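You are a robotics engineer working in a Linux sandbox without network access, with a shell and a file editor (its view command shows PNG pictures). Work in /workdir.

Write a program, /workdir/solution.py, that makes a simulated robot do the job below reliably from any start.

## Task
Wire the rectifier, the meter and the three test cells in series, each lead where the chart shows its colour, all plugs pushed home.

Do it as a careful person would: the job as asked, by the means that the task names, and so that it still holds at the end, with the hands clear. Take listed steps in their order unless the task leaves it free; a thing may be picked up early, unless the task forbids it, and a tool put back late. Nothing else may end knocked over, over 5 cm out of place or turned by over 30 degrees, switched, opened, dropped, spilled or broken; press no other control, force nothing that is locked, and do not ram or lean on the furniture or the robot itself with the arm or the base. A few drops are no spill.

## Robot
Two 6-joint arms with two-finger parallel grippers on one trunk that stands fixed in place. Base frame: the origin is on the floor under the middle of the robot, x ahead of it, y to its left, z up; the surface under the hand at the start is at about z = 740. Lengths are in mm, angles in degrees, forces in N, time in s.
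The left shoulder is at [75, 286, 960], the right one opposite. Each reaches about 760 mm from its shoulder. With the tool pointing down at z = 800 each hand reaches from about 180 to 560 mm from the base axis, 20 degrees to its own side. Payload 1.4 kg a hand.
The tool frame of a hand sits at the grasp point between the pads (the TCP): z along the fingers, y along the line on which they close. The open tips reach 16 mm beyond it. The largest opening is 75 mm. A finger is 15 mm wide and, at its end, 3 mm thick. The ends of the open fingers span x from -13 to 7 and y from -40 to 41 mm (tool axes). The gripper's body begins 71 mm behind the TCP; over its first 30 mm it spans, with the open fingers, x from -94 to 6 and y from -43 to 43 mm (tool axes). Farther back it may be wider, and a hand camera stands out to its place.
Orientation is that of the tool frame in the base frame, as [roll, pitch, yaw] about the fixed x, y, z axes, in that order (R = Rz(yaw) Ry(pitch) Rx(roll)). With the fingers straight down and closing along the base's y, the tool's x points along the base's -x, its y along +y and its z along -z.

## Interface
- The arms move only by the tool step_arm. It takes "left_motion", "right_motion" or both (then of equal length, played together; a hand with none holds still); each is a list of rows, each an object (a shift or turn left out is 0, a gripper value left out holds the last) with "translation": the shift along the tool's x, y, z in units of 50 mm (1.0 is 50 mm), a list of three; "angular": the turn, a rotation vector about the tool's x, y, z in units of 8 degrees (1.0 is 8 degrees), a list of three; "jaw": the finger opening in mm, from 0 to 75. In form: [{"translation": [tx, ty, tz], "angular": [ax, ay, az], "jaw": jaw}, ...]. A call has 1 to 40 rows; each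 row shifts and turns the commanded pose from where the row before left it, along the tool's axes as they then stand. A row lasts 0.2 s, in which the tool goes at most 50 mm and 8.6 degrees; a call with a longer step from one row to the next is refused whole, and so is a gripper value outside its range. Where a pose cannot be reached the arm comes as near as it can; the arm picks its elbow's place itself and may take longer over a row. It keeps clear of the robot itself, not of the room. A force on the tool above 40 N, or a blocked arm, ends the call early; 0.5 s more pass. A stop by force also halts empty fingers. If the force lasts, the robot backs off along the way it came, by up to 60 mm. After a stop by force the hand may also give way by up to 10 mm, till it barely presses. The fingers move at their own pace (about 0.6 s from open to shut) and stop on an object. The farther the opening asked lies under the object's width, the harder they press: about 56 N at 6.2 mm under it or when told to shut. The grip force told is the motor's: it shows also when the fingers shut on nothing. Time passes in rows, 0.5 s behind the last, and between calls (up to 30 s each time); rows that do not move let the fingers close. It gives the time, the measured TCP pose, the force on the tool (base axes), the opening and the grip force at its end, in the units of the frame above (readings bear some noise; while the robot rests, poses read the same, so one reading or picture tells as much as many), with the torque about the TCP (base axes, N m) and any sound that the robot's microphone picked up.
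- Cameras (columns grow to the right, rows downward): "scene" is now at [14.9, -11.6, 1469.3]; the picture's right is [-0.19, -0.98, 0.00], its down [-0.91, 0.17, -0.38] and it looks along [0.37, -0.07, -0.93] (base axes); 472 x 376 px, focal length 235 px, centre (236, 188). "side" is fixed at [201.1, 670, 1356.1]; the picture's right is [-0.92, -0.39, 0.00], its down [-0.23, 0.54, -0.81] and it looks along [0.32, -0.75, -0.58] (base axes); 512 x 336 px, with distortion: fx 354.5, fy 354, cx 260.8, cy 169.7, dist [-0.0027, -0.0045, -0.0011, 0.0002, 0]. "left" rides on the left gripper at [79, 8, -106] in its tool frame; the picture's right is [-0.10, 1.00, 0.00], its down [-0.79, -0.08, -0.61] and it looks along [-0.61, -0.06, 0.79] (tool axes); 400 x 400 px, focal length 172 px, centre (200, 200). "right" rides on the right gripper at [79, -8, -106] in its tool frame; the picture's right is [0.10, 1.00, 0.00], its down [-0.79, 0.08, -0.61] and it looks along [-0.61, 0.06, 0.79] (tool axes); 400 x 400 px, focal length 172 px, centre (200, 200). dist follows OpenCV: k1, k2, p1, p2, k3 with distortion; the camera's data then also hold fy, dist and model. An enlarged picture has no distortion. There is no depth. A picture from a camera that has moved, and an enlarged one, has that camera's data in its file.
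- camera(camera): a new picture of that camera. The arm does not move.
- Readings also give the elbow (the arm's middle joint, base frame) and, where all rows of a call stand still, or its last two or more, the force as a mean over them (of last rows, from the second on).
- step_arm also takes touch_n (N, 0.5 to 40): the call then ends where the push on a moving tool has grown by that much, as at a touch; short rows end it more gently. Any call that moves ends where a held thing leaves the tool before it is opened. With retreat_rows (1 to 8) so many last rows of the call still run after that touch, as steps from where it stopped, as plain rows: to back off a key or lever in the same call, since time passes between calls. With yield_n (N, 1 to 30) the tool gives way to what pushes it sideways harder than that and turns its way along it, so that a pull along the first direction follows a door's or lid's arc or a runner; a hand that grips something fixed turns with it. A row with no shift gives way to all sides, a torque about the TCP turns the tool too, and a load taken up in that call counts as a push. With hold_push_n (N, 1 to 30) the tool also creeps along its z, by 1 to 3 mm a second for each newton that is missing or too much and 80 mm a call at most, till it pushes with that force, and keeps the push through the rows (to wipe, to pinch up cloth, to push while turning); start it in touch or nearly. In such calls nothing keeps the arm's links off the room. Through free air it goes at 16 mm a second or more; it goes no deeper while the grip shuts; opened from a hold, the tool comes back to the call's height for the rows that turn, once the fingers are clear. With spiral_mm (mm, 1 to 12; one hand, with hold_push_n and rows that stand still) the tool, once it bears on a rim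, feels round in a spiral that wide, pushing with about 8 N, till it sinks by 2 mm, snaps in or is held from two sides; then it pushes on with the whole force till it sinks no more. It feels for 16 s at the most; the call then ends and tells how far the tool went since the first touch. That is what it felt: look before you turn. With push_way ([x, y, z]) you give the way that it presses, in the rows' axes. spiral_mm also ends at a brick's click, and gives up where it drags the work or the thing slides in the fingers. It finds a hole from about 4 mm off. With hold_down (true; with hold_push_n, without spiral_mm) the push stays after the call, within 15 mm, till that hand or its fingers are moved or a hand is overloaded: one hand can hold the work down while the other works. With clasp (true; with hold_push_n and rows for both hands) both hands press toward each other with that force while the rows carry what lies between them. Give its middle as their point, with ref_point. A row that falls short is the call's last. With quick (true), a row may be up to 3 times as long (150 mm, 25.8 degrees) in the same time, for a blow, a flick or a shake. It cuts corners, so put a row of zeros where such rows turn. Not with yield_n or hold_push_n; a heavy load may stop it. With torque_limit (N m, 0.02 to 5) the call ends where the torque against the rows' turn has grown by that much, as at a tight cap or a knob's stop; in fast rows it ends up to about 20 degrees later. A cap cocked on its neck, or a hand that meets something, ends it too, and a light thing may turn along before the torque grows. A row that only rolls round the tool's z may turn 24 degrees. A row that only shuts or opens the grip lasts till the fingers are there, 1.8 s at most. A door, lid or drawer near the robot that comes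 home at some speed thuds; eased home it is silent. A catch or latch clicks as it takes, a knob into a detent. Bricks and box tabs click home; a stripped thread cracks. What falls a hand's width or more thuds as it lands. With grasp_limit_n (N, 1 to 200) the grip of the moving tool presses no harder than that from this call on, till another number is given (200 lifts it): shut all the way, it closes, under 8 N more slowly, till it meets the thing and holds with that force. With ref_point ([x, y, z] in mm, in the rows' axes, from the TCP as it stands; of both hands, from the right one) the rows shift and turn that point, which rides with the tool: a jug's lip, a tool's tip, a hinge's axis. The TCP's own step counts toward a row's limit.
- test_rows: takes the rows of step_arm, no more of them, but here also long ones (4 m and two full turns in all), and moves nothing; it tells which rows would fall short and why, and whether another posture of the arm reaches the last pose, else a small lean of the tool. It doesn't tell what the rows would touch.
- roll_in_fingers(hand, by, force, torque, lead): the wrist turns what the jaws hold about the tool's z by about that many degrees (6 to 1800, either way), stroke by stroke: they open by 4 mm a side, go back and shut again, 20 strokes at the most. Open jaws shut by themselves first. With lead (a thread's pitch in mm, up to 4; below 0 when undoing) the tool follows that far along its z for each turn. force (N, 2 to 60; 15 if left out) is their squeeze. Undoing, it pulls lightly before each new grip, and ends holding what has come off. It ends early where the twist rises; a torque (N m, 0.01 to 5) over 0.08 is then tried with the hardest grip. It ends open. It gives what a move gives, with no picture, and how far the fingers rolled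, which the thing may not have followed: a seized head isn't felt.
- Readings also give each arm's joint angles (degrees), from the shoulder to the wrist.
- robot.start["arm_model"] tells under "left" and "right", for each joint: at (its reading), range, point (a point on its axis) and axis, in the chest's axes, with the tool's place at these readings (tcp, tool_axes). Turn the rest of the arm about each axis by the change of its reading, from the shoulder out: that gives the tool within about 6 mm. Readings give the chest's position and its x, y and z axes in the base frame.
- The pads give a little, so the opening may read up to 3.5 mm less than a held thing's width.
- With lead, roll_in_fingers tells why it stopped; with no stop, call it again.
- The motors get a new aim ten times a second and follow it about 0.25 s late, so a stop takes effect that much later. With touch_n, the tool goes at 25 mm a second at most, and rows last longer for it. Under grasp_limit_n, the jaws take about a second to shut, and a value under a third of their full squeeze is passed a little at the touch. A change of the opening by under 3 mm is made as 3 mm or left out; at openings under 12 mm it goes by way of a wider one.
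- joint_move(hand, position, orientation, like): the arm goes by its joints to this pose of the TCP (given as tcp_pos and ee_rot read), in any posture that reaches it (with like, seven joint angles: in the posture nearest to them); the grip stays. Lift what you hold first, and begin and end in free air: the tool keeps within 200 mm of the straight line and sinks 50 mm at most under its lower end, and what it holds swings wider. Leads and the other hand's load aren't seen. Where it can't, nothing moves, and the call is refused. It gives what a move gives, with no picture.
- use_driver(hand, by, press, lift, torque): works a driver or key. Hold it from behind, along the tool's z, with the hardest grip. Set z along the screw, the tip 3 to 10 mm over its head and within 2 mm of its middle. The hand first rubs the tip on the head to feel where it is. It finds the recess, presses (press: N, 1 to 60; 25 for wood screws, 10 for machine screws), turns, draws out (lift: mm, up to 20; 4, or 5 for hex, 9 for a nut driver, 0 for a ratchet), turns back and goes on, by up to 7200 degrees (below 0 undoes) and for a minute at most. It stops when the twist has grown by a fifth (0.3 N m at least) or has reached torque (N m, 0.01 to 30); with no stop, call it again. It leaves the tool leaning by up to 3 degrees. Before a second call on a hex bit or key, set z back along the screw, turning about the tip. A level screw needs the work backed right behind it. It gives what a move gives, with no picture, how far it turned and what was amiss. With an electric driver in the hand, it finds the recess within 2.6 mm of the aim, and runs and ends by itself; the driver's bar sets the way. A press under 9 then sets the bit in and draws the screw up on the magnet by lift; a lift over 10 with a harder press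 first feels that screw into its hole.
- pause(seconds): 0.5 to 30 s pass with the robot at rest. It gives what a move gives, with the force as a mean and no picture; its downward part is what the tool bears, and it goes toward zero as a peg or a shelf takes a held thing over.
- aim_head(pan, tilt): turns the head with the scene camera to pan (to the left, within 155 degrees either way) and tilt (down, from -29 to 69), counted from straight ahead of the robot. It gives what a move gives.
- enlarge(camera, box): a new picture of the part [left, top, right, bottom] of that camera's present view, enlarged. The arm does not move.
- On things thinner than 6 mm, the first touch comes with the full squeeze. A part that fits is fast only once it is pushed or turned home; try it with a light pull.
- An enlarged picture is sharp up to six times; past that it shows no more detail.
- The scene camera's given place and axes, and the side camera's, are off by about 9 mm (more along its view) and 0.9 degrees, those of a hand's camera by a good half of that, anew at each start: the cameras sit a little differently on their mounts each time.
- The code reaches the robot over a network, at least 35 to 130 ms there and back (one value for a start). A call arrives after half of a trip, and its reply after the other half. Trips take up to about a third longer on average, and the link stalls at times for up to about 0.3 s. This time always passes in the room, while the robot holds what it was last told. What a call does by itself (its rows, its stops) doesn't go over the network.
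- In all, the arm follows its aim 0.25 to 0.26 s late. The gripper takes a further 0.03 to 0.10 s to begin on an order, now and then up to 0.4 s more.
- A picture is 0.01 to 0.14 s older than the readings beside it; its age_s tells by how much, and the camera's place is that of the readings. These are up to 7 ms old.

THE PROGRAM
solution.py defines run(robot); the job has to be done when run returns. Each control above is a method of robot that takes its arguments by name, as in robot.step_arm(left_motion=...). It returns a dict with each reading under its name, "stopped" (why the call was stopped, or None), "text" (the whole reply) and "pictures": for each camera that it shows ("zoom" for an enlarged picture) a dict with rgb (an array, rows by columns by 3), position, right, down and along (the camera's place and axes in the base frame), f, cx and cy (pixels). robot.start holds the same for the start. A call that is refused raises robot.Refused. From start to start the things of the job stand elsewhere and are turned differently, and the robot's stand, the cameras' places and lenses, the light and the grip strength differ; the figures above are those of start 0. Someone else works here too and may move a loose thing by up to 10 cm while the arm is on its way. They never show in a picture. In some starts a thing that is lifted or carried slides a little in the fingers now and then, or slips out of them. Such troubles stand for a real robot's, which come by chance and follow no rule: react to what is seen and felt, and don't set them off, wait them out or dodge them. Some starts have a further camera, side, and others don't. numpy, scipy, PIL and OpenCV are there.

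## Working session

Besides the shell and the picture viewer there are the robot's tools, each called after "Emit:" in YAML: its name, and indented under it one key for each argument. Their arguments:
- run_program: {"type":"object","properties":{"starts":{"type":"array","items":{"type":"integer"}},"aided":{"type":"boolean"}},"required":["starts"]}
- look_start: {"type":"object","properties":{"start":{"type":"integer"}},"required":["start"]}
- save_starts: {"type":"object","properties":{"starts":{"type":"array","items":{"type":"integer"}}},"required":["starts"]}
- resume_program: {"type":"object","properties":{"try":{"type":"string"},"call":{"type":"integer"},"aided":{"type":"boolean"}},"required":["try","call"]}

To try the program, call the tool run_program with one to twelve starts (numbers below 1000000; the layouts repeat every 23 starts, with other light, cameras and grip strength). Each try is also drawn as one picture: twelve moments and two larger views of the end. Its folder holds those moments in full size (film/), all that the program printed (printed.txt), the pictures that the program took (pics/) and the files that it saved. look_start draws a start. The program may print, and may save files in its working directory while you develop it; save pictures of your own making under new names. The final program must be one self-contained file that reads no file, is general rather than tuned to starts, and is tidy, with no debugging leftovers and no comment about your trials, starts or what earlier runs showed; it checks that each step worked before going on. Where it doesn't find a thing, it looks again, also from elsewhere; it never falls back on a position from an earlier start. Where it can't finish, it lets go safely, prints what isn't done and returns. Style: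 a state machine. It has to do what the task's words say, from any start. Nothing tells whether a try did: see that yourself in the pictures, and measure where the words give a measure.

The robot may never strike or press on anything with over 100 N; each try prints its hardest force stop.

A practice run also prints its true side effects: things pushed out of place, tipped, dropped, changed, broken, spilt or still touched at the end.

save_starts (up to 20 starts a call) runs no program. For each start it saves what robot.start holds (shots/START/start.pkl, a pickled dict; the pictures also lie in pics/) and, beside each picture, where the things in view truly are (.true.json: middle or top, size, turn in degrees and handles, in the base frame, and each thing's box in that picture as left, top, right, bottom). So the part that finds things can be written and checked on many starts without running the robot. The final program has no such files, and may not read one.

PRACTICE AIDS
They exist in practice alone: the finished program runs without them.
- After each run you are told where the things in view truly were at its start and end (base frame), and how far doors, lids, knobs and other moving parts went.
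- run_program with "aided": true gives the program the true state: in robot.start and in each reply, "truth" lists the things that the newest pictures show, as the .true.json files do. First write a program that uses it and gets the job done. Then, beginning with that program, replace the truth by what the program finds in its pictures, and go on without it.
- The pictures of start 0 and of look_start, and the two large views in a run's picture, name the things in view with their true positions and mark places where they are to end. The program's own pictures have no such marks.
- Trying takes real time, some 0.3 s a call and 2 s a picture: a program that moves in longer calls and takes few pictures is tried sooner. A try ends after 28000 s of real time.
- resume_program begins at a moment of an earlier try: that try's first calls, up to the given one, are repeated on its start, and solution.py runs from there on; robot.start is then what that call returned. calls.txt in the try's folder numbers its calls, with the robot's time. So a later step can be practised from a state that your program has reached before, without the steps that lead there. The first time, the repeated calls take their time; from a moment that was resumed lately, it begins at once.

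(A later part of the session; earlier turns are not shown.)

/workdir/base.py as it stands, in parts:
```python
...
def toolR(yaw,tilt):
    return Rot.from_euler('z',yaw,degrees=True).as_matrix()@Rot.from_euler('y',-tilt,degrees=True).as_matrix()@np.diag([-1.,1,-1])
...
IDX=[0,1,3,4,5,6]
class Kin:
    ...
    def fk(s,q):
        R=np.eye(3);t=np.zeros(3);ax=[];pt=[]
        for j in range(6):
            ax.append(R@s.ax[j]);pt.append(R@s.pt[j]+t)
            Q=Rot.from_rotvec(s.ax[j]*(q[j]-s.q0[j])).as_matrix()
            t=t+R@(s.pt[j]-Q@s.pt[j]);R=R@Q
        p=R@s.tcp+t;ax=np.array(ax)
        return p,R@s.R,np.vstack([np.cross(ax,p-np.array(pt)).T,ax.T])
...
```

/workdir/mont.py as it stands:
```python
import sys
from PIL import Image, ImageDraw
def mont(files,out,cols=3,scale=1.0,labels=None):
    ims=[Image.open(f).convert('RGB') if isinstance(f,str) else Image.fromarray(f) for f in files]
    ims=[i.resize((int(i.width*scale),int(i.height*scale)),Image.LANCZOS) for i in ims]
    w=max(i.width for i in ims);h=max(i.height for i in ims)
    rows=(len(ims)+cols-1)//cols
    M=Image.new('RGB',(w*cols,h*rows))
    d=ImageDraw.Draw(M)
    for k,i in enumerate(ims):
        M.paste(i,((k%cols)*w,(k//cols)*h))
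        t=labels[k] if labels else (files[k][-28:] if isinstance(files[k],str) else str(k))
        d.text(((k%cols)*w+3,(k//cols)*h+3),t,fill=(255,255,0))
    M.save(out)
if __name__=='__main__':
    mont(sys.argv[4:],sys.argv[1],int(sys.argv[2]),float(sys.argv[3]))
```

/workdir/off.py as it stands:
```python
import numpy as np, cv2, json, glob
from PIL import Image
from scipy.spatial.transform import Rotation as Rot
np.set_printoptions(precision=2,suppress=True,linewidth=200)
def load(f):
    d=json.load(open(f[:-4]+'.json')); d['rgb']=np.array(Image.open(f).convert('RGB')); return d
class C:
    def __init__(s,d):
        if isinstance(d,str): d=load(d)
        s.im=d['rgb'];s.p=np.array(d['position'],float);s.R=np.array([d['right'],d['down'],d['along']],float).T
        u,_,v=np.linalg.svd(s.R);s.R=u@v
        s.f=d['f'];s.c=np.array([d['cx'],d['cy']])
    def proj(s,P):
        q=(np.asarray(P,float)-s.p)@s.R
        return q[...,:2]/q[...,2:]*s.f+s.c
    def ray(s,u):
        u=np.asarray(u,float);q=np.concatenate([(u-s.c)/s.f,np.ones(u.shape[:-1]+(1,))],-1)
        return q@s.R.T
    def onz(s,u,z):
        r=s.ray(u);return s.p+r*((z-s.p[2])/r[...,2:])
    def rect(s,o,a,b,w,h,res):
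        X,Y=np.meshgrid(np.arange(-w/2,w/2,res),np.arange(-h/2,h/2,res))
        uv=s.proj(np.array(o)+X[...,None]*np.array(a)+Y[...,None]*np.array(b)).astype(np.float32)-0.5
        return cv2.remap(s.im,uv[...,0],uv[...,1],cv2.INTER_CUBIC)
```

```bash
cd /workdir && cat solution.py && ls runs && ls shots/0 shots/0/pics && cat shots/0/pics/*scene.true.json | head -80
```

```text
import numpy as np, cv2, time, json, pickle
from scipy.spatial.transform import Rotation as Rot
np.set_printoptions(precision=1,suppress=True,linewidth=200)
def rpy(a): return Rot.from_euler('xyz',a,degrees=True).as_matrix()
def toolR(yaw,tilt):
    return Rot.from_euler('z',yaw,degrees=True).as_matrix()@Rot.from_euler('y',-tilt,degrees=True).as_matrix()@np.diag([-1.,1,-1])
class Arm:
    def __init__(s,robot,name):
        s.robot=robot;s.n=name;s.r=robot.start
        s.p,s.R=s.meas()
    def meas(s):
        return np.array(s.r[s.n+'_tcp_pos']),rpy(s.r[s.n+'_ee_rot'])
    def rows(s,p,R,step=30,jaw=None):
        p=np.array(p,float)
        rv=Rot.from_matrix(s.R.T@R).as_rotvec()
        n=int(max(1,np.ceil(np.linalg.norm(p-s.p)/step),np.ceil(np.degrees(np.linalg.norm(rv))/7)))
        out=[];Rk=s.R
        for k in range(n):
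            row={'translation':list(Rk.T@(p-s.p)/n/50),'angular':list(np.degrees(rv)/n/8)}
            if jaw is not None: row['jaw']=jaw
            out.append(row);Rk=Rk@Rot.from_rotvec(rv/n).as_matrix()
        return out
    def go(s,p,R=None,step=30,jaw=None,**kw):
        R=s.R if R is None else R
        t=time.time()
        s.r=s.robot.step_arm(**{s.n+'_motion':s.rows(p,R,step,jaw)},**kw)
        s.p=np.array(p,float);s.R=R
        s.show(time.time()-t)
        return s.r
    def show(s,t=0):
        mp,mR=s.meas()
        print(s.n,'t',s.r['time'],'cmd',s.p,'err',mp-s.p,'rerr',np.degrees(Rot.from_matrix(mR@s.R.T).as_rotvec()),'F',s.r[s.n+'_ft_force'],'w',s.r[s.n+'_gripper_width'],s.r[s.n+'_finger_force'],'J',s.r[s.n+'_joint angles'],'stop',s.r['stopped'],list(s.r.get('pictures',{})),'%.1fs'%t)
def plugs(r,col): return [t for t in r.get('truth',[]) if t['name']==col+' plug']
def still(n,jaw=None): return [dict(translation=[0,0,0],angular=[0,0,0],**({} if jaw is None else {'jaw':jaw})) for _ in range(n)]
import numpy as np
from scipy.spatial.transform import Rotation as Rot
IDX=[0,1,3,4,5,6]
class Kin:
    def __init__(s,m):
        s.q0=np.radians(np.array(m['at'])[IDX]);s.pt=np.array(m['point'])[IDX]+[0,0,960];s.ax=np.array(m['axis'])[IDX];s.ax/=np.linalg.norm(s.ax,axis=1)[:,None]
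        s.tcp=np.array(m['tcp'])+[0,0,960];u,_,v=np.linalg.svd(np.array(m['tool_axes']).T);s.R=u@v
    def fk(s,q):
        R=np.eye(3);t=np.zeros(3);ax=[];pt=[]
        for j in range(6):
            ax.append(R@s.ax[j]);pt.append(R@s.pt[j]+t)
            Q=Rot.from_rotvec(s.ax[j]*(q[j]-s.q0[j])).as_matrix()
            t=t+R@(s.pt[j]-Q@s.pt[j]);R=R@Q
        p=R@s.tcp+t;ax=np.array(ax)
        return p,R@s.R,np.vstack([np.cross(ax,p-np.array(pt)).T,ax.T])
    def ik(s,p,R,q):
        q=q.copy()
        for _ in range(8):
            a,b,J=s.fk(q);q+=np.linalg.solve(J,np.r_[p-a,Rot.from_matrix(R@b.T).as_rotvec()])
        return q
KP=np.array([80,70,80,10.5,10,10.])
LOG=open('log.txt','a',buffering=1) if False else None
def run(robot):
    L=Arm(robot,'left');R=Arm(robot,'right');Arm.show=lambda s,t=0:None
    log=[]
    def shot(cam,box=None):
        r=robot.enlarge(camera=cam,box=box) if box else robot.camera(camera=cam)
        log.append((cam,box,{k:v for k,v in r.items() if k!='pictures'},list(r['pictures'].values())[0]))
        return r
    L.go([270,450,1000],toolR(0,0));R.go([250,-470,1000],toolR(0,0))
    robot.aim_head(pan=-8,tilt=56)
    r=shot('scene');c=r['pictures']['scene']
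    Rc=np.array([c['right'],c['down'],c['along']]).T
    def box(P,half):
        q=(np.array(P)-c['position'])@Rc;u=q[:2]/q[2]*c['f']+[c['cx'],c['cy']];h=half*c['f']/q[2]
        return [int(u[0]-h),int(u[1]-h*.8),int(u[0]+h),int(u[1]+h*.8)]
    for y in(220,-80,-380): shot('scene',box([430,y,750],210))
    shot('scene',box([680,-80,1020],330))
    T=robot.start['truth'];ym=np.mean([t['centre'][1] for t in T if t['name']=='black plug'])
    for A,ys,cols in((L,(290,130,0),('yellow','red','black')),(R,(-90,-200,-330),('blue','green','black'))):
        for y in ys:
            A.go([400,y+ym+60,835],toolR(0,38),jaw=75);shot(A.n,[100,70,300,270])
        for col in cols:
            t=sorted([t for t in T if t['name']==col+' plug'],key=lambda t:t['centre'][1])[-1 if A is L else 0]
            yaw=t['yaw']+90;d=np.array([np.cos(np.radians(yaw)),np.sin(np.radians(yaw)),0]);g=np.array(t['centre'])-d*20
            A.go(g+[0,0,70],toolR(yaw,38),jaw=32);shot(A.n,[120,70,280,230])
            A.go(g+[0,0,35]);shot(A.n,[150,125,250,225])
            A.go(g+[0,0,70])
        for jaw in(75,11):
            A.go([400,ys[1],830],toolR(0,10),jaw=jaw);shot(A.n,[140,130,260,250])
        A.go([280,450*np.sign(ys[1]),950],toolR(0,10))
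    pickle.dump((log,robot.start['arm_model'],T),open('log.pkl','wb'))
002_start1
004_start0
005_start0
006_start0
007_start0
008_start11
008_start3
009_start0
009_start23
010_start0
011_start0
012_start17
012_start20
012_start22
012_start3
012_start5
012_start9
shots/0:
pics
start.pkl

shots/0/pics:
000_left.json
000_left.png
000_left.true.json
000_right.json
000_right.png
000_right.true.json
000_scene.json
000_scene.png
000_scene.true.json
000_side.json
000_side.png
000_side.true.json
{"time_s": 0.0, "things": [{"name": "red lead", "centre": [322.0, 43.0, 743.0], "corners": [[296.0, 72.0, 742.0], [284.0, 29.0, 742.0], [367.0, -7.0, 746.0], [383.0, 71.0, 746.0]], "top_z": 746.0, "box": [190, 172, 215, 198]}, {"name": "red plug", "centre": [408.0, 66.0, 746.0], "size": [11.0, 11.0, 56.0], "yaw": -101.0, "tilt": 90, "foot_top_z": [740.0, 751.0], "box": [190, 157, 194, 172]}, {"name": "red plug", "centre": [392.0, -12.0, 746.0], "size": [11.0, 11.0, 56.0], "yaw": -101.0, "tilt": 90, "foot_top_z": [740.0, 751.0], "box": [213, 158, 216, 172]}, {"name": "yellow lead", "centre": [328.0, 192.0, 743.0], "corners": [[303.0, 225.0, 742.0], [300.0, 166.0, 742.0], [375.0, 145.0, 746.0], [387.0, 224.0, 746.0]], "top_z": 746.0, "box": [145, 178, 171, 204]}, {"name": "yellow plug", "centre": [413.0, 220.0, 746.0], "size": [11.0, 11.0, 56.0], "yaw": -98.0, "tilt": 90, "foot_top_z": [740.0, 751.0], "box": [146, 166, 150, 179]}, {"name": "yellow plug", "centre": [401.0, 141.0, 746.0], "size": [11.0, 11.0, 56.0], "yaw": -98.0, "tilt": 90, "foot_top_z": [740.0, 751.0], "box": [169, 163, 173, 175]}, {"name": "green lead", "centre": [252.0, -296.0, 743.0], "corners": [[286.0, -238.0, 746.0], [213.0, -282.0, 742.0], [242.0, -335.0, 742.0], [318.0, -311.0, 746.0]], "top_z": 746.0, "box": [285,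 169, 316, 199]}, {"name": "green plug", "centre": [310.0, -228.0, 746.0], "size": [11.0, 11.0, 56.0], "yaw": -66.0, "tilt": 90, "foot_top_z": [740.0, 751.0], "box": [275, 169, 285, 181]}, {"name": "green plug", "centre": [342.0, -301.0, 746.0], "size": [11.0, 11.0, 56.0], "yaw": -66.0, "tilt": 90, "foot_top_z": [740.0, 751.0], "box": [292, 157, 303, 169]}, {"name": "blue lead", "centre": [344.0, -92.0, 743.0], "corners": [[313.0, -65.0, 742.0], [315.0, -117.0, 742.0], [396.0, -135.0, 746.0], [401.0, -55.0, 746.0]], "top_z": 746.0, "box": [226, 158, 251, 185]}, {"name": "blue plug", "centre": [426.0, -57.0, 746.0], "size": [11.0, 11.0, 56.0], "yaw": -94.0, "tilt": 90, "foot_top_z": [740.0, 751.0], "box": [223, 147, 227, 161]}, {"name": "blue plug", "centre": [422.0, -137.0, 746.0], "size": [11.0, 11.0, 56.0], "yaw": -94.0, "tilt": 90, "foot_top_z": [740.0, 751.0], "box": [245, 146, 250, 158]}, {"name": "black lead", "centre": [200.0, -76.0, 633.0], "corners": [[279.0, 244.0, 746.0], [191.0, 188.0, 737.0], [188.0, -336.0, 736.0], [290.0, -388.0, 746.0]], "top_z": 746.0, "box": [143, 172, 326, 231]}, {"name": "black plug", "centre": [313.0, -400.0, 746.0], "size": [11.0, 11.0, 56.0], "yaw": -117.0, "tilt": 90, "foot_top_z": [738.0, 753.0], "box": [324, 158, 329, 172]}, {"name": "black plug", "centre": [301.0, 259.0, 746.0], "size": [11.0, 11.0, 56.0], "yaw": -56.0, "tilt": 90, "foot_top_z": [739.0, 753.0], "box": [133, 197, 143, 209]}]}
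```

View /workdir/start0/pics/000_scene.png

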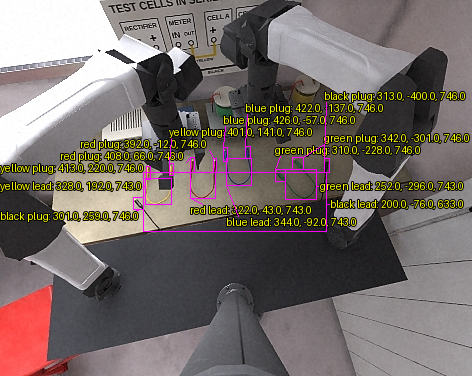

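```bash
cd /workdir && cat > show12.py <<'E'
import pickle,sys
from mont import mont
s=sys.argv[1];idx=[int(i) for i in sys.argv[2].split(',')]
log,am,T=pickle.load(open(f'runs/012_start{s}/log.pkl','rb'))
mont([log[i][3]['rgb'] for i in idx],'v/a.png',int(sys.argv[3]),float(sys.argv[4]),[str(i) for i in idx])
E
python3 show12.py 3 0,4,1,2,3,5 3 1.3
```

```text
(no output)
```

View /workdir/v/a.png

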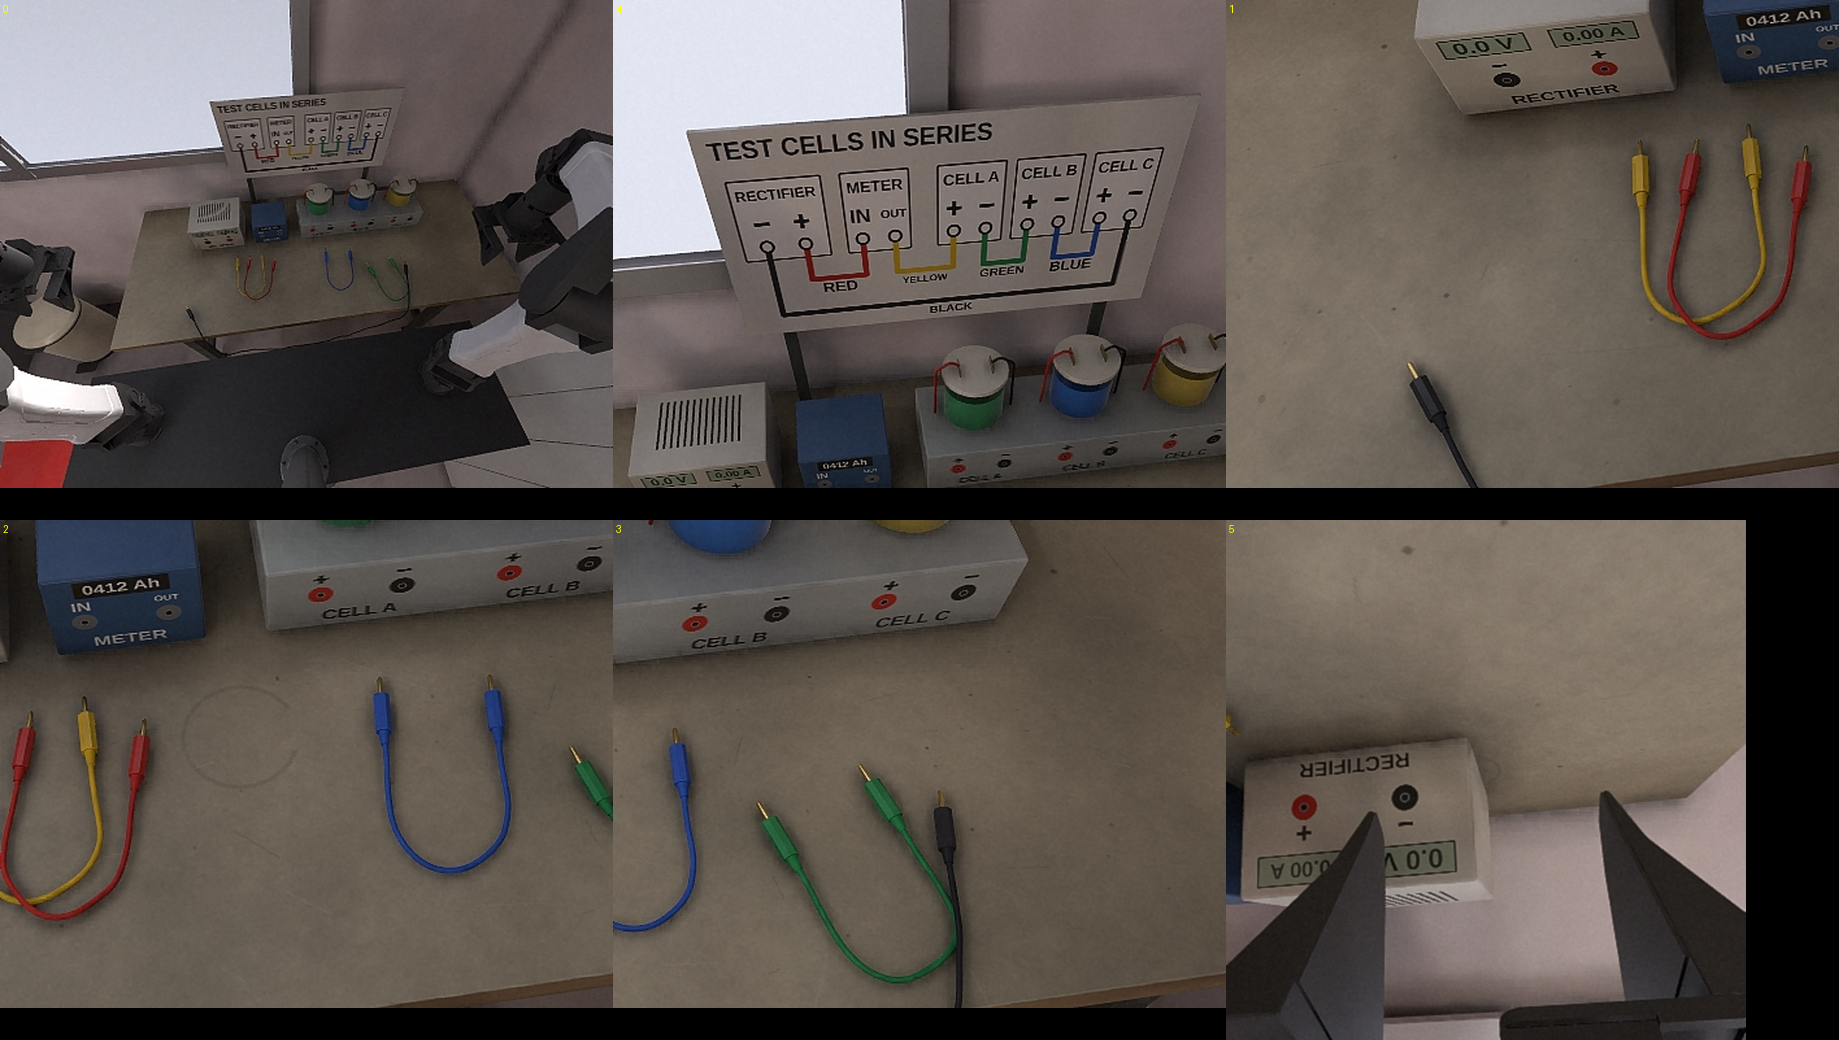

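```bash
cd /workdir && ls runs/011_start0/pics/*.png | head -20; python3 mont.py v/a.png 4 1.1 $(ls runs/011_start0/pics/*.png | head -12); head -c 2500 runs/011_start0/log2.txt
```

```text
runs/011_start0/pics/026_zoom.png
runs/011_start0/pics/029_zoom.png
runs/011_start0/pics/030_zoom.png
runs/011_start0/pics/032_zoom.png
runs/011_start0/pics/034_zoom.png
runs/011_start0/pics/036_zoom.png
runs/011_start0/pics/039_zoom.png
runs/011_start0/pics/042_zoom.png
runs/011_start0/pics/043_zoom.png
runs/011_start0/pics/045_zoom.png
runs/011_start0/pics/048_zoom.png
runs/011_start0/pics/050_zoom.png
runs/011_start0/pics/052_zoom.png
runs/011_start0/pics/057_zoom.png
runs/011_start0/pics/058_zoom.png
runs/011_start0/pics/060_zoom.png
runs/011_start0/pics/062_zoom.png
runs/011_start0/pics/064_zoom.png
runs/011_start0/pics/066_zoom.png
runs/011_start0/pics/074_zoom.png
0 0 pre [487.  111.5 779. ] [486.8 110.2 779.1]  ->  (array([493. , 111.5, 780. ]), array([492.5, 111. , 779.9])) (array([494. , 110.5, 781. ]), array([494.4, 110.2, 781.1])) (array([496. , 110.5, 780. ]), array([497.4, 110.1, 780.7]))
2 0 pre [486. 112. 780.] [485.7 111.3 780.6]  ->  (array([492., 110., 785.]), array([492.2, 110.3, 784.3])) (array([492., 110., 785.]), array([492.8, 110.7, 784.8])) (array([492., 110., 785.]), array([493.6, 111.3, 785.4]))
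0 2 pre [486. 110. 782.] [486.  110.  782.7]  ->  (array([492. , 108. , 786.5]), array([492. , 108.7, 785.7])) (array([492. , 108. , 786.5]), array([492.6, 108.8, 786. ])) (array([492. , 108. , 786.5]), array([493.7, 108.9, 787.1]))
-2 0 pre [487. 110. 780.] [486.1 108.1 779.9]  ->  (array([491., 109., 780.]), array([491. , 109. , 779.2])) (array([493., 110., 781.]), array([494.1, 109.9, 781.1])) (array([495., 110., 780.]), array([496.8, 110.3, 780.8]))
0 -2 pre [487. 111. 779.] [486.5 110.5 778.3]  ->  (array([492., 110., 777.]), array([491.9, 109.7, 776.6])) (array([492., 110., 777.]), array([492.9, 110.5, 777.7])) (array([492., 110., 777.]), array([493.4, 111. , 777.8]))
3 0 pre [486. 114. 779.] [485.8 112.5 779.1]  ->  (array([492., 111., 784.]), array([491.9, 111.1, 783.6])) (array([492., 111., 784.]), array([492.6, 111.8, 784. ])) (array([492., 111., 784.]), array([493.6, 111.9, 784.9]))
0 3 pre [486. 111. 783.] [486.  110.7 782.9]  ->  (array([491., 112., 782.]), array([491. , 111.5, 781.6])) (array([493., 111., 782.]), array([493.5, 111. , 782.1])) (array([494., 110., 781.]), array([495. , 111.2, 781.3]))
-3 0 pre [487. 108. 781.] [486.4 106.3 780.6]  ->  (array([492., 106., 782.]), array([491.4, 105.8, 781.7])) (array([492., 106., 782.]), array([492.3, 106. , 782.2])) (array([492., 106., 782.]), array([493.3, 106.1, 783. ]))
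0 -3 pre [486. 109. 777.] [485.6 109.3 777.7]  ->  (array([492. , 110. , 782.5]), array([492.2, 109.3, 781.4])) (array([494. , 110. , 780.5]), array([494.4, 109.7, 780.1])) (array([496. , 110. , 780.5]), array([497.4, 110.3, 780.2]))
2 2 pre [486. 113. 783.] [485.6 112.6 783. ]  ->  (array([492., 112., 786.]), array([492.2, 112.5, 785.6])) (array([492., 112., 786.]), array([492.8, 112.9, 786.7])) (array([492., 113., 786.]), array([493.6, 113.1, 787.1]))
-2 -2 pre [486. 108. 778.] [485.7 108.3 777.2]  ->  (array([491., 108., 779.]), array([490.4, 107.8, 778.3])) (array([494., 110., 780.]), array([494. , 109.5, 779.4])) (array([496., 110., 780.]), array([497.6, 110.6, 780.3]))
```

View /workdir/v/a.png

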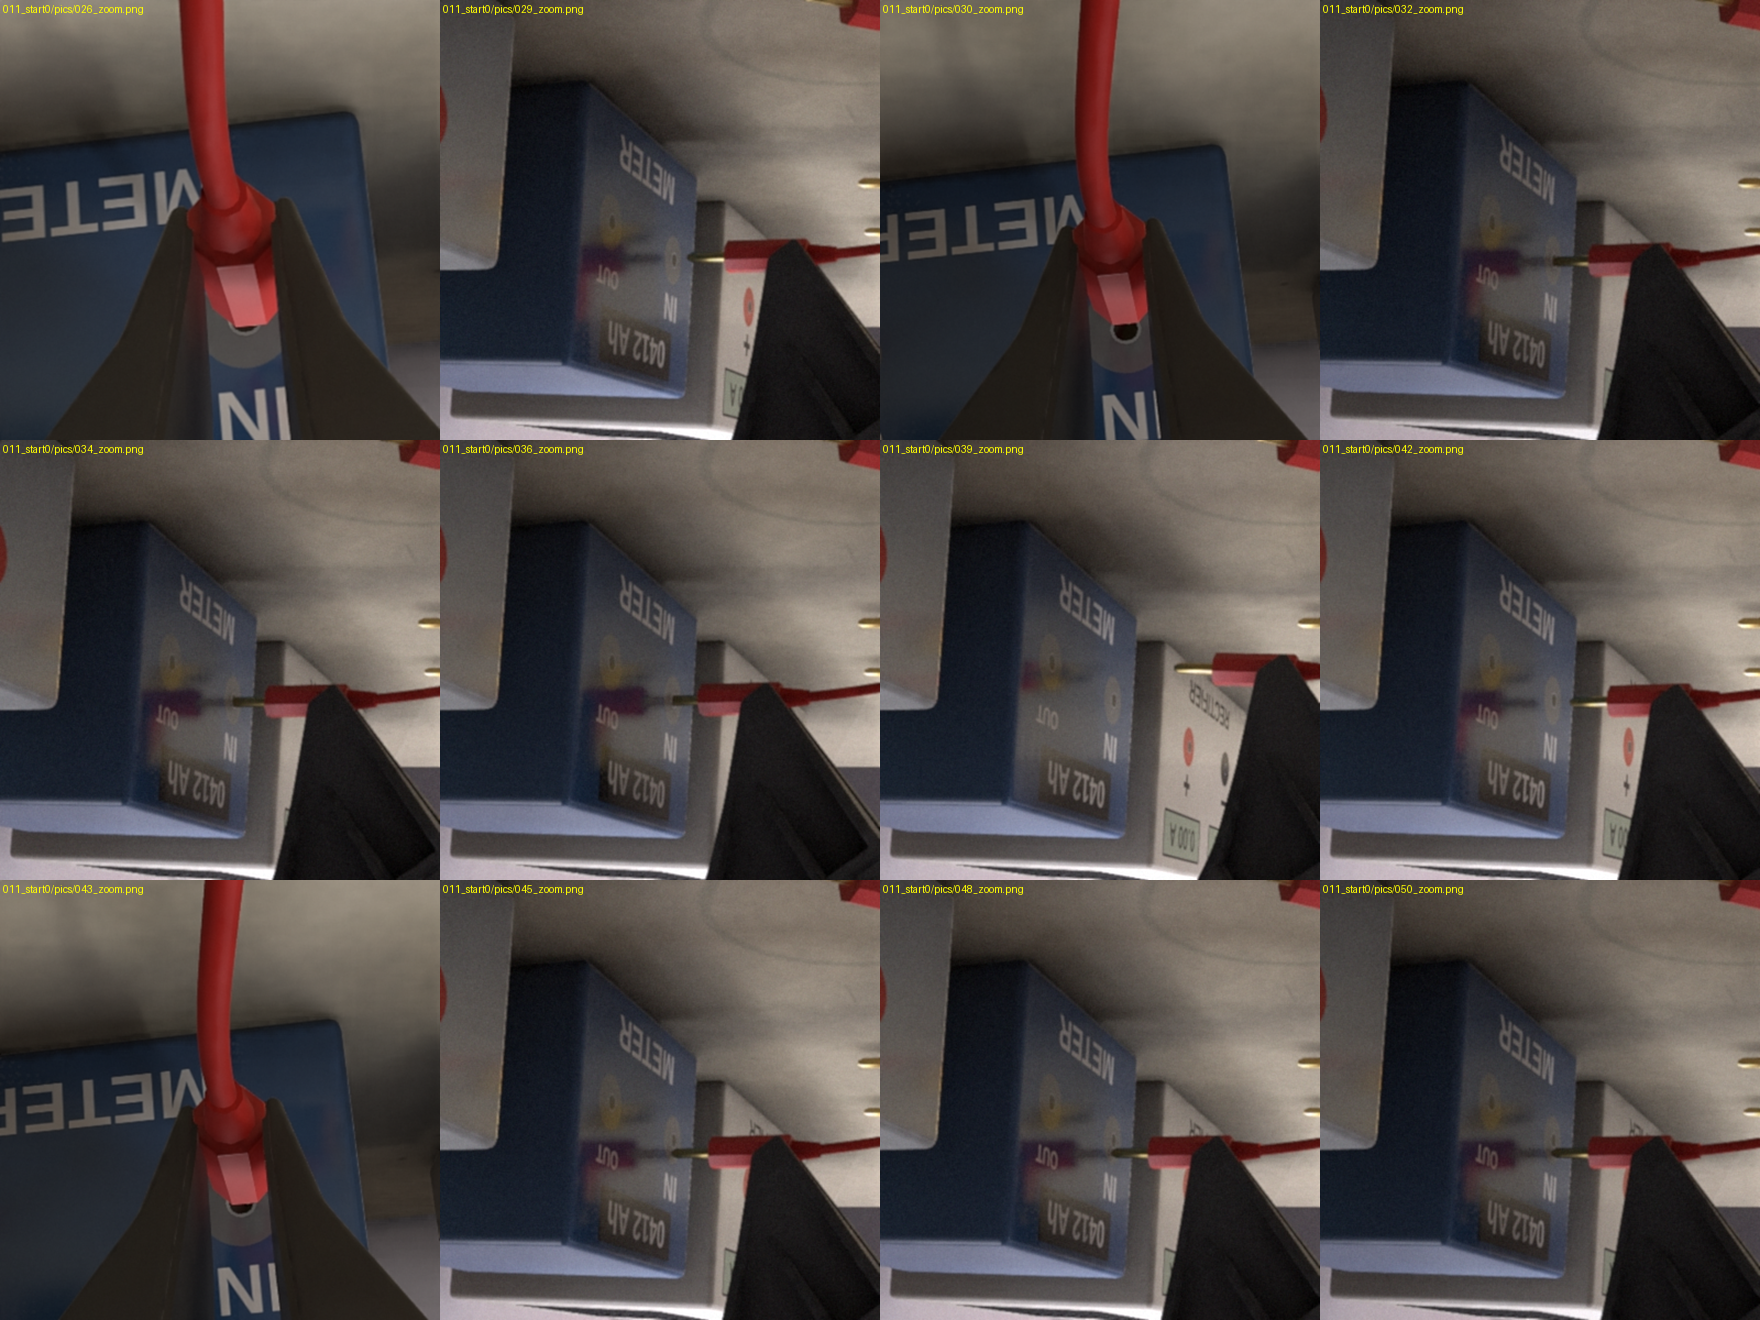

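```bash
cd /workdir && cat > show12b.py <<'E'
import pickle,sys
from mont import mont
idx=[int(i) for i in sys.argv[1].split(',')]
ims=[];lab=[]
for s in (3,5,9,17,20,22):
    log,am,T=pickle.load(open(f'runs/012_start{s}/log.pkl','rb'))
    ims+=[log[i][3]['rgb'] for i in idx];lab+=[f'{s}:{i}' for i in idx]
mont(ims,'v/a.png',len(idx),float(sys.argv[2]),lab)
E
python3 show12b.py 8,9,12,13,14,23,24,25 0.6; python3 -c "
import pickle,numpy as np
s=pickle.load(open('shots/0/start.pkl','rb'))
for k in ('left','right'): print(s['arm_model'][k])"
```

```text
{'at': [43.09, 15.03, 0.0, 82.84, 81.64, 89.59, 42.94], 'range': [[-148.0, 173.0], [-88.0, 118.0], [0.0, 0.0], [2.0, 175.0], [-88.0, 88.0], [2.0, 178.0], [-118.0, 118.0]], 'point': [[60.0, 300.0, -40.9], [74.6, 286.3, 0.0], [74.6, 286.3, 0.0], [124.6, 239.5, 255.0], [307.8, 68.1, 280.8], [337.1, 40.7, 207.2], [308.3, 67.3, 171.5]], 'axis': [[0.0, 0.0, -1.0], [0.6832, 0.7303, 0.0], [0.0, 0.0, 0.0], [0.6832, 0.7303, 0.0], [0.6832, 0.7303, 0.0], [0.7302, -0.6832, 0.0085], [-0.0013, 0.0111, 0.9999]], 'slides': [False, False, False, False, False, False, False], 'tcp': [264.5, 66.0, 40.5], 'tool_axes': [[-1.0, 0.0027, -0.0013], [0.0027, 0.9999, -0.0111], [0.0013, -0.0111, -0.9999]]}
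{'at': [29.82, 13.63, 0.0, 84.71, 81.17, 89.65, 29.77], 'range': [[-148.0, 173.0], [-88.0, 118.0], [0.0, 0.0], [2.0, 175.0], [-88.0, 88.0], [2.0, 178.0], [-118.0, 118.0]], 'point': [[60.0, -300.0, -40.9], [77.3, -290.0, 0.0], [77.3, -290.0, 0.0], [131.3, -259.1, 256.6], [349.2, -134.2, 280.4], [384.0, -114.3, 206.7], [349.9, -133.6, 171.1]], 'axis': [[0.0, 0.0, 1.0], [-0.4972, 0.8676, 0.0], [0.0, 0.0, 0.0], [-0.4972, 0.8676, 0.0], [-0.4972, 0.8676, 0.0], [-0.8676, -0.4972, -0.0085], [0.0044, 0.0095, -0.9999]], 'slides': [False, False, False, False, False, False, False], 'tcp': [306.5, -132.4, 39.9], 'tool_axes': [[-1.0, -0.0008, -0.0044], [-0.0008, 1.0, 0.0095], [0.0044, 0.0095, -0.9999]]}
```

View /workdir/v/a.png

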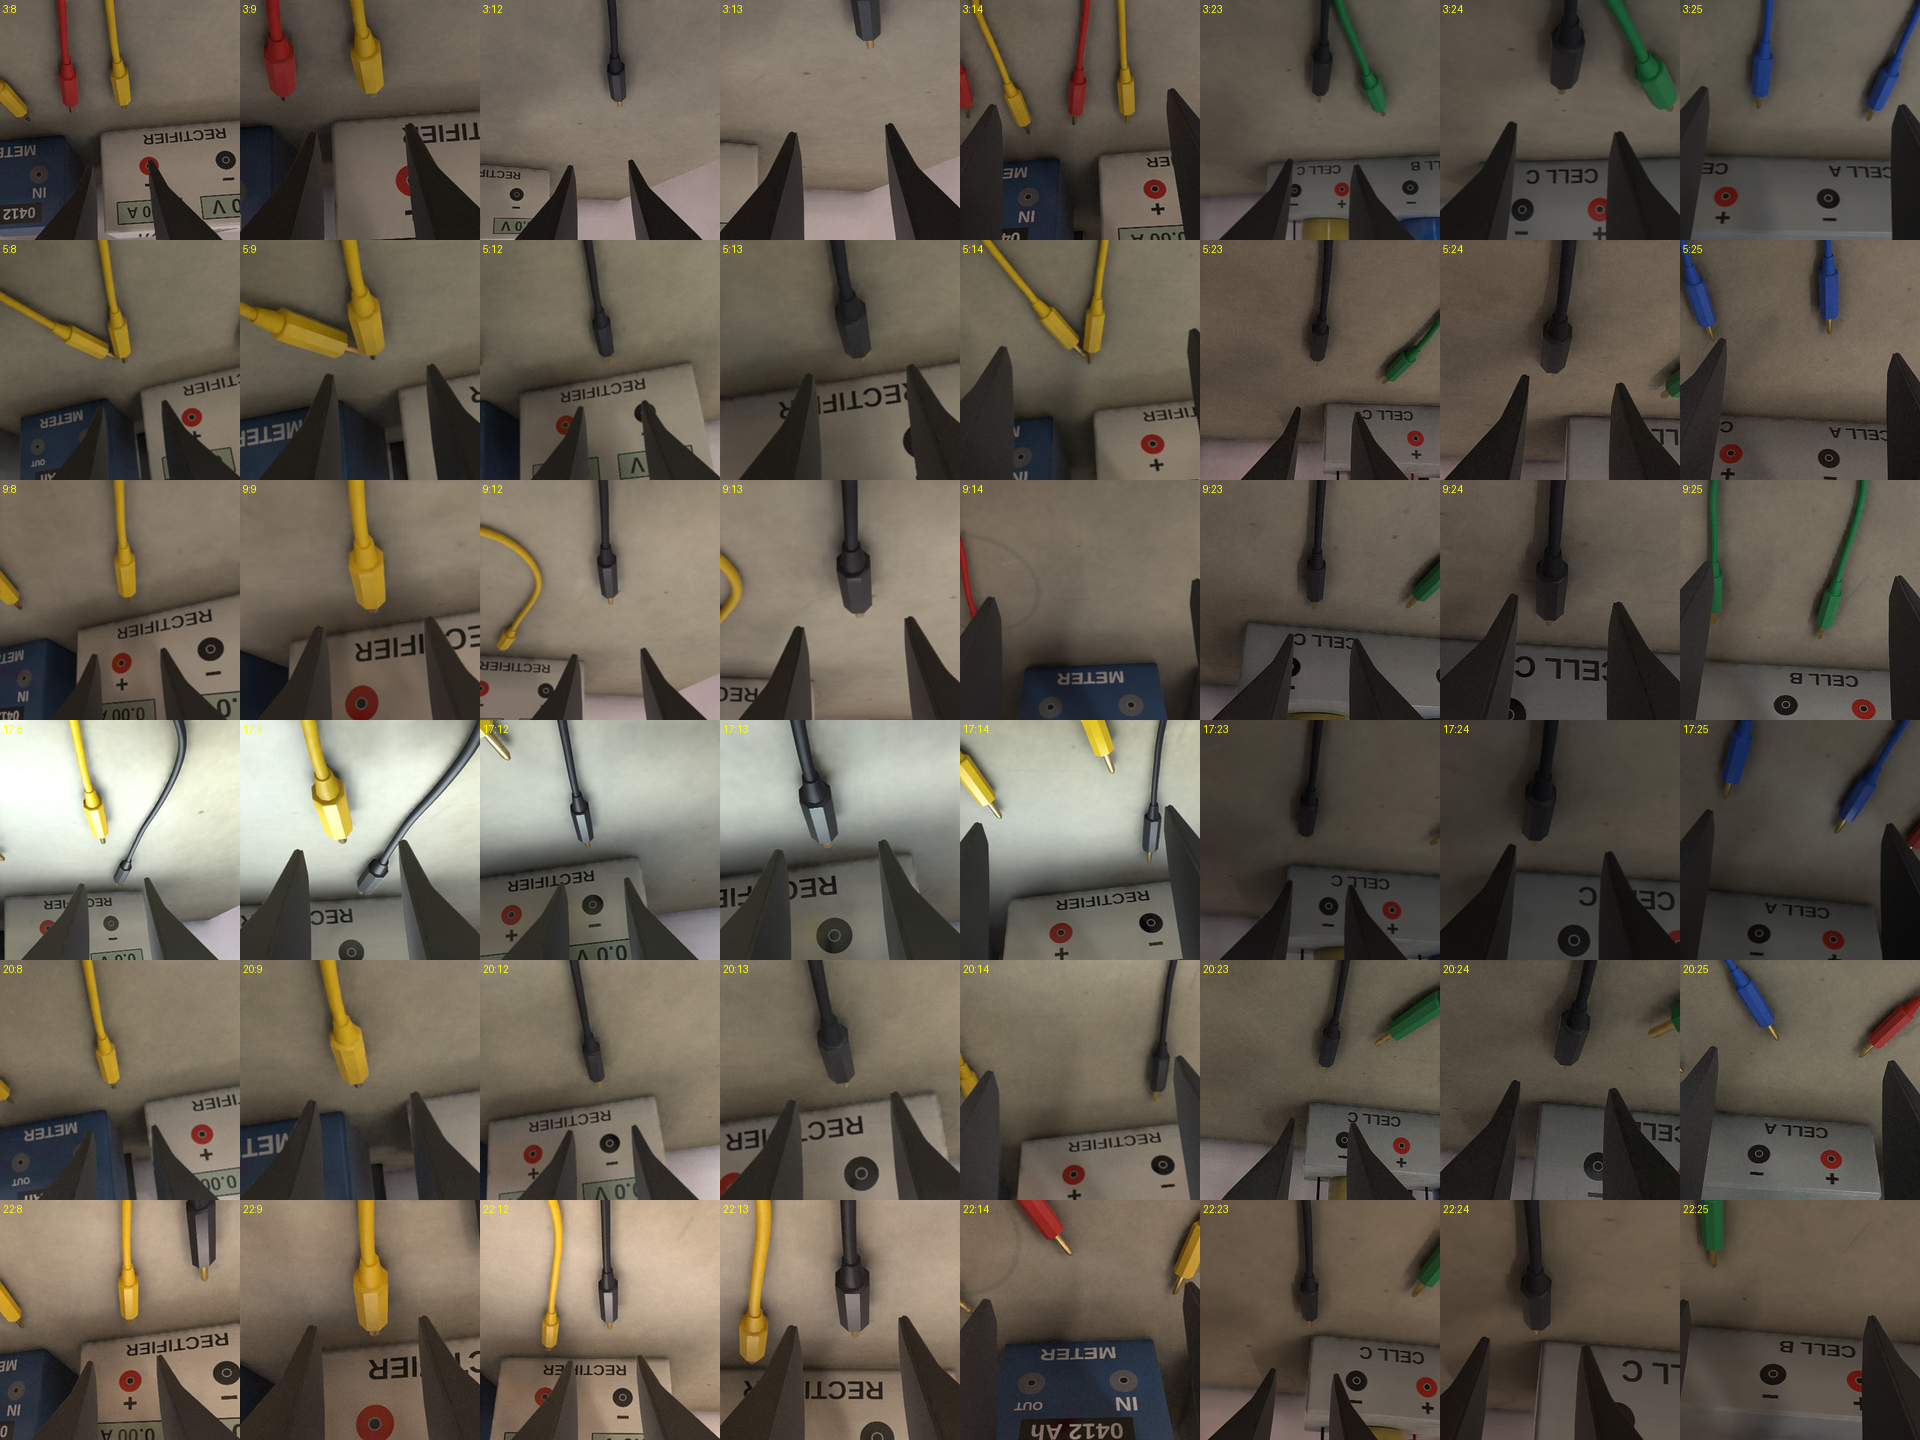

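```bash
cd /workdir && cat > reach.py <<'E'
from base import *
s=pickle.load(open('shots/0/start.pkl','rb'))
def ik(K,lim,p,R,q):
    q=q.copy()
    for _ in range(40):
        a,b,J=K.fk(q);e=np.r_[(p-a)/200,Rot.from_matrix(R@b.T).as_rotvec()];J=J.copy();J[:3]/=200
        if np.linalg.norm(e)<2e-3: return q
        d=J.T@np.linalg.solve(J@J.T+1e-3*np.eye(6),e);d*=min(1,.4/np.abs(d).max())
        q=np.clip(q+d,lim[:,0],lim[:,1])
side='left';m=s['arm_model'][side];K=Kin(m);lim=np.radians(np.array(m['range'])[IDX])
for tilt in (38,0):
  print('tilt',tilt)
  for y in (380,250,100,-50,-200):
    row=[]
    for x in (230,280,350,430,520):
        ok=[]
        q0=ik(K,lim,np.array([x,y,758.]),toolR(0,0),K.q0)
        for yaw in range(-180,180,10):
            if q0 is not None and ik(K,lim,np.array([x,y,758.]),toolR(yaw,tilt),q0) is not None: ok.append(yaw)
        seg=[]
        for a in ok:
            if seg and a-seg[-1][1]==10: seg[-1][1]=a
            else: seg.append([a,a])
        row.append('%-26s'%','.join('%d..%d'%tuple(g) for g in seg))
    print('%5d'%y,' '.join(row))
for p in ([540,285,792],[460,325,792],[460,110,792],[460,-60,792],[540,-170,792],[540,-260,792]):
    q=ik(K,lim,np.array(p,float),toolR(0,38),K.q0);print(p,None if q is None else np.degrees(q))
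E
python3 reach.py; python3 - <<'E'
import json,numpy as np
for s in range(23):
    T=json.load(open(f'/workdir/shots/{s}/pics/000_scene.true.json'))['things']
    print(s,' | '.join(c[0:3]+' '+' '.join('%d,%d,%d'%(t['centre'][0],t['centre'][1],t['yaw']+90) for t in sorted(T,key=lambda t:-t['centre'][1]) if t['name']==c+' plug') for c in ('black','yellow','red','blue','green')))
E
```

```text
tilt 38
  380 -60..-10,60..110           -70..110                   -80..110                   -90..110                   -90..110                  
  250 -100..-60,30..70           -100..80                   -110..90                   -110..90                   -110..90                  
  100 -140..40                   -140..50                   -130..60                   -130..70                                             
  -50 -160..30                   -160..40                   -150..50                                                                        
 -200                                                                                                                                       
tilt 0
  380 -100..150                  -100..140                  -110..140                  -110..130                  -110..130                 
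  250 -140..110                  -140..110                  -130..110                  -130..110                  -120..110                 
  100 -170..70                   -160..80                   -150..80                   -150..90                                             
  -50 -170..50                   -170..60                   -170..70                                                                        
 -200                                                                                                                                       
[540, 285, 792] [  2.1  36.2 108.3  -2.5  91.3   1.7]
[460, 325, 792] [ -4.3  23.6 130.2 -11.7  87.4  -3.4]
[460, 110, 792] [ 29.8  31.6 115.7  -1.4 107.8  24.3]
[460, -60, 792] [ 47.3  51.7  77.4  22.9 116.9  40.5]
[540, -170, 792] None
[540, -260, 792] None
0 bla 301,259,34 313,-400,-27 | yel 413,220,-8 401,141,-8 | red 408,66,-11 392,-12,-11 | blu 426,-57,-4 422,-137,-4 | gre 310,-228,24 342,-301,24
1 bla 291,266,29 253,-425,-41 | yel 440,152,-20 412,76,-20 | red 438,2,-29 399,-68,-29 | blu 389,-196,-3 385,-276,-3 | gre 322,-329,29 361,-399,28
2 bla 386,323,21 391,-368,-19 | yel 453,228,-34 408,161,-34 | red 431,8,-1 430,-72,-1 | blu 439,-114,-16 416,-191,-16 | gre 369,-240,26 404,-312,26
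3 bla 324,283,29 376,-386,-14 | yel 471,146,1 473,66,2 | red 467,110,-12 449,31,-12 | blu 460,-142,-7 450,-222,-7 | gre 385,-273,14 404,-351,14
4 bla 353,194,32 361,-463,-27 | yel 470,104,-24 438,31,-24 | red 459,-38,9 472,-117,9 | blu 466,-231,5 474,-311,5 | gre 416,-373,-22 386,-447,-22
5 bla 482,215,-5 425,-497,-5 | yel 453,131,-12 448,110,25 | red 426,8,-13 408,-70,-13 | blu 412,-189,10 426,-268,10 | gre 468,-355,-11 453,-434,-11
6 bla 449,263,19 343,-438,-17 | yel 484,202,-8 473,123,-8 | red 451,-50,-4 446,-130,-4 | blu 489,-162,2 491,-242,2 | gre 451,-289,10 465,-368,10
7 bla 344,320,19 324,-370,-27 | yel 423,158,-3 419,78,-3 | red 377,26,-8 366,-53,-8 | blu 427,-138,8 439,-217,8 | gre 402,-257,20 429,-333,20
8 bla 441,272,-6 361,-438,-6 | yel 345,193,33 390,126,34 | red 423,68,11 438,-11,11 | blu 388,-134,-15 368,-211,-15 | gre 397,-312,21 425,-387,21
9 bla 378,367,18 478,-337,5 | yel 485,295,-20 458,219,-20 | red 500,54,-2 498,-26,-2 | blu 379,-15,11 404,-90,14 | gre 474,-184,-7 465,-264,-7
10 bla 489,263,-6 411,-448,-6 | yel 433,215,15 453,138,15 | red 489,34,-23 458,-40,-23 | blu 473,-88,-5 466,-168,-5 | gre 345,-285,30 385,-354,30
11 bla 353,327,29 301,-359,-46 | yel 450,284,0 450,204,0 | red 426,113,-35 381,47,-35 | blu 412,-73,-1 411,-153,-1 | gre 387,-226,-34 342,-292,-34
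12 bla 301,196,31 318,-487,-22 | yel 360,147,-4 354,68,-4 | red 421,-19,-13 403,-97,-13 | blu 336,-187,4 342,-267,4 | gre 326,-380,-6 319,-459,-7
13 bla 482,307,-7 394,-402,-7 | yel 441,226,-32 400,158,-32 | red 430,67,32 473,-1,32 | blu 392,-97,-18 368,-173,-17 | gre 408,-250,4 413,-330,4
14 bla 373,237,10 484,-466,9 | yel 464,106,-26 429,34,-26 | red 397,-8,2 401,-88,2 | blu 434,-162,-27 398,-233,-26 | gre 450,-335,29 488,-405,29
15 bla 343,271,21 376,-398,-22 | yel 495,113,0 496,33,0 | red 358,78,32 401,11,32 | blu 405,-123,23 437,-197,24 | gre 492,-316,-10 478,-395,-10
16 bla 395,318,7 480,-392,7 | yel 498,319,-11 482,240,-11 | red 444,81,6 453,2,6 | blu 410,-92,0 410,-172,0 | gre 387,-233,-28 369,-290,-17
17 bla 482,189,-1 465,-526,-1 | yel 400,156,16 423,82,15 | red 467,-35,-13 449,-113,-13 | blu 432,-166,-15 413,-244,-13 | gre 484,-347,-21 455,-421,-21
18 bla 391,332,16 319,-376,-23 | yel 378,202,19 404,126,19 | red 308,72,31 350,7,31 | blu 374,-67,-17 349,-142,-14 | gre 364,-247,26 399,-319,26
19 bla 451,381,2 478,-334,2 | yel 454,211,5 461,131,5 | red 365,143,22 392,68,21 | blu 395,-82,-13 383,-158,-10 | gre 427,-203,6 436,-283,6
20 bla 478,186,-3 446,-528,-2 | yel 473,52,-4 468,-27,-4 | red 468,-70,-26 432,-141,-26 | blu 425,-227,30 465,-296,30 | gre 451,-415,-31 410,-484,-31
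21 bla 398,175,5 460,-536,5 | yel 463,98,-18 438,22,-18 | red 477,-22,-19 451,-98,-19 | blu 372,-202,-21 349,-277,-21 | gre 469,-407,13 488,-485,13
22 bla 407,321,3 444,-393,3 | yel 441,277,-13 423,199,-13 | red 395,116,30 435,47,30 | blu 314,-33,18 332,-110,18 | gre 404,-248,-5 396,-328,-5
```

```bash
cd /workdir && cat > t1.py <<'E'
import pickle,json
from off import *
from mont import mont
ims=[]
for s in (3,5,9,17,20,22):
    log,am,T=pickle.load(open(f'runs/012_start{s}/log.pkl','rb'))
    acc=None
    for i in (1,2,3,4)[::-1]:
        c=C(log[i][3]);im=c.rect([540,-80,790],[0,-1,0],[0,0,-1],1100,200,.7)
        acc=im if acc is None else np.where(im.max(2,keepdims=True)>0,im,acc)
    ims.append(acc)
mont(ims,'v/a.png',1,1)
print({s:{t['centre'][2] for t in json.load(open(f'/workdir/shots/{s}/pics/000_scene.true.json'))['things'] if 'plug' in t['name']} for s in range(25)})
E
python3 t1.py
```

```text
{0: {746.0}, 1: {746.0}, 2: {746.0}, 3: {746.0}, 4: {746.0}, 5: {746.0}, 6: {746.0}, 7: {746.0}, 8: {746.0}, 9: {746.0}, 10: {746.0}, 11: {746.0}, 12: {746.0}, 13: {746.0}, 14: {746.0}, 15: {746.0}, 16: {746.0}, 17: {746.0}, 18: {746.0}, 19: {746.0}, 20: {746.0}, 21: {746.0}, 22: {746.0}, 23: {746.0}, 24: {746.0}}
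```

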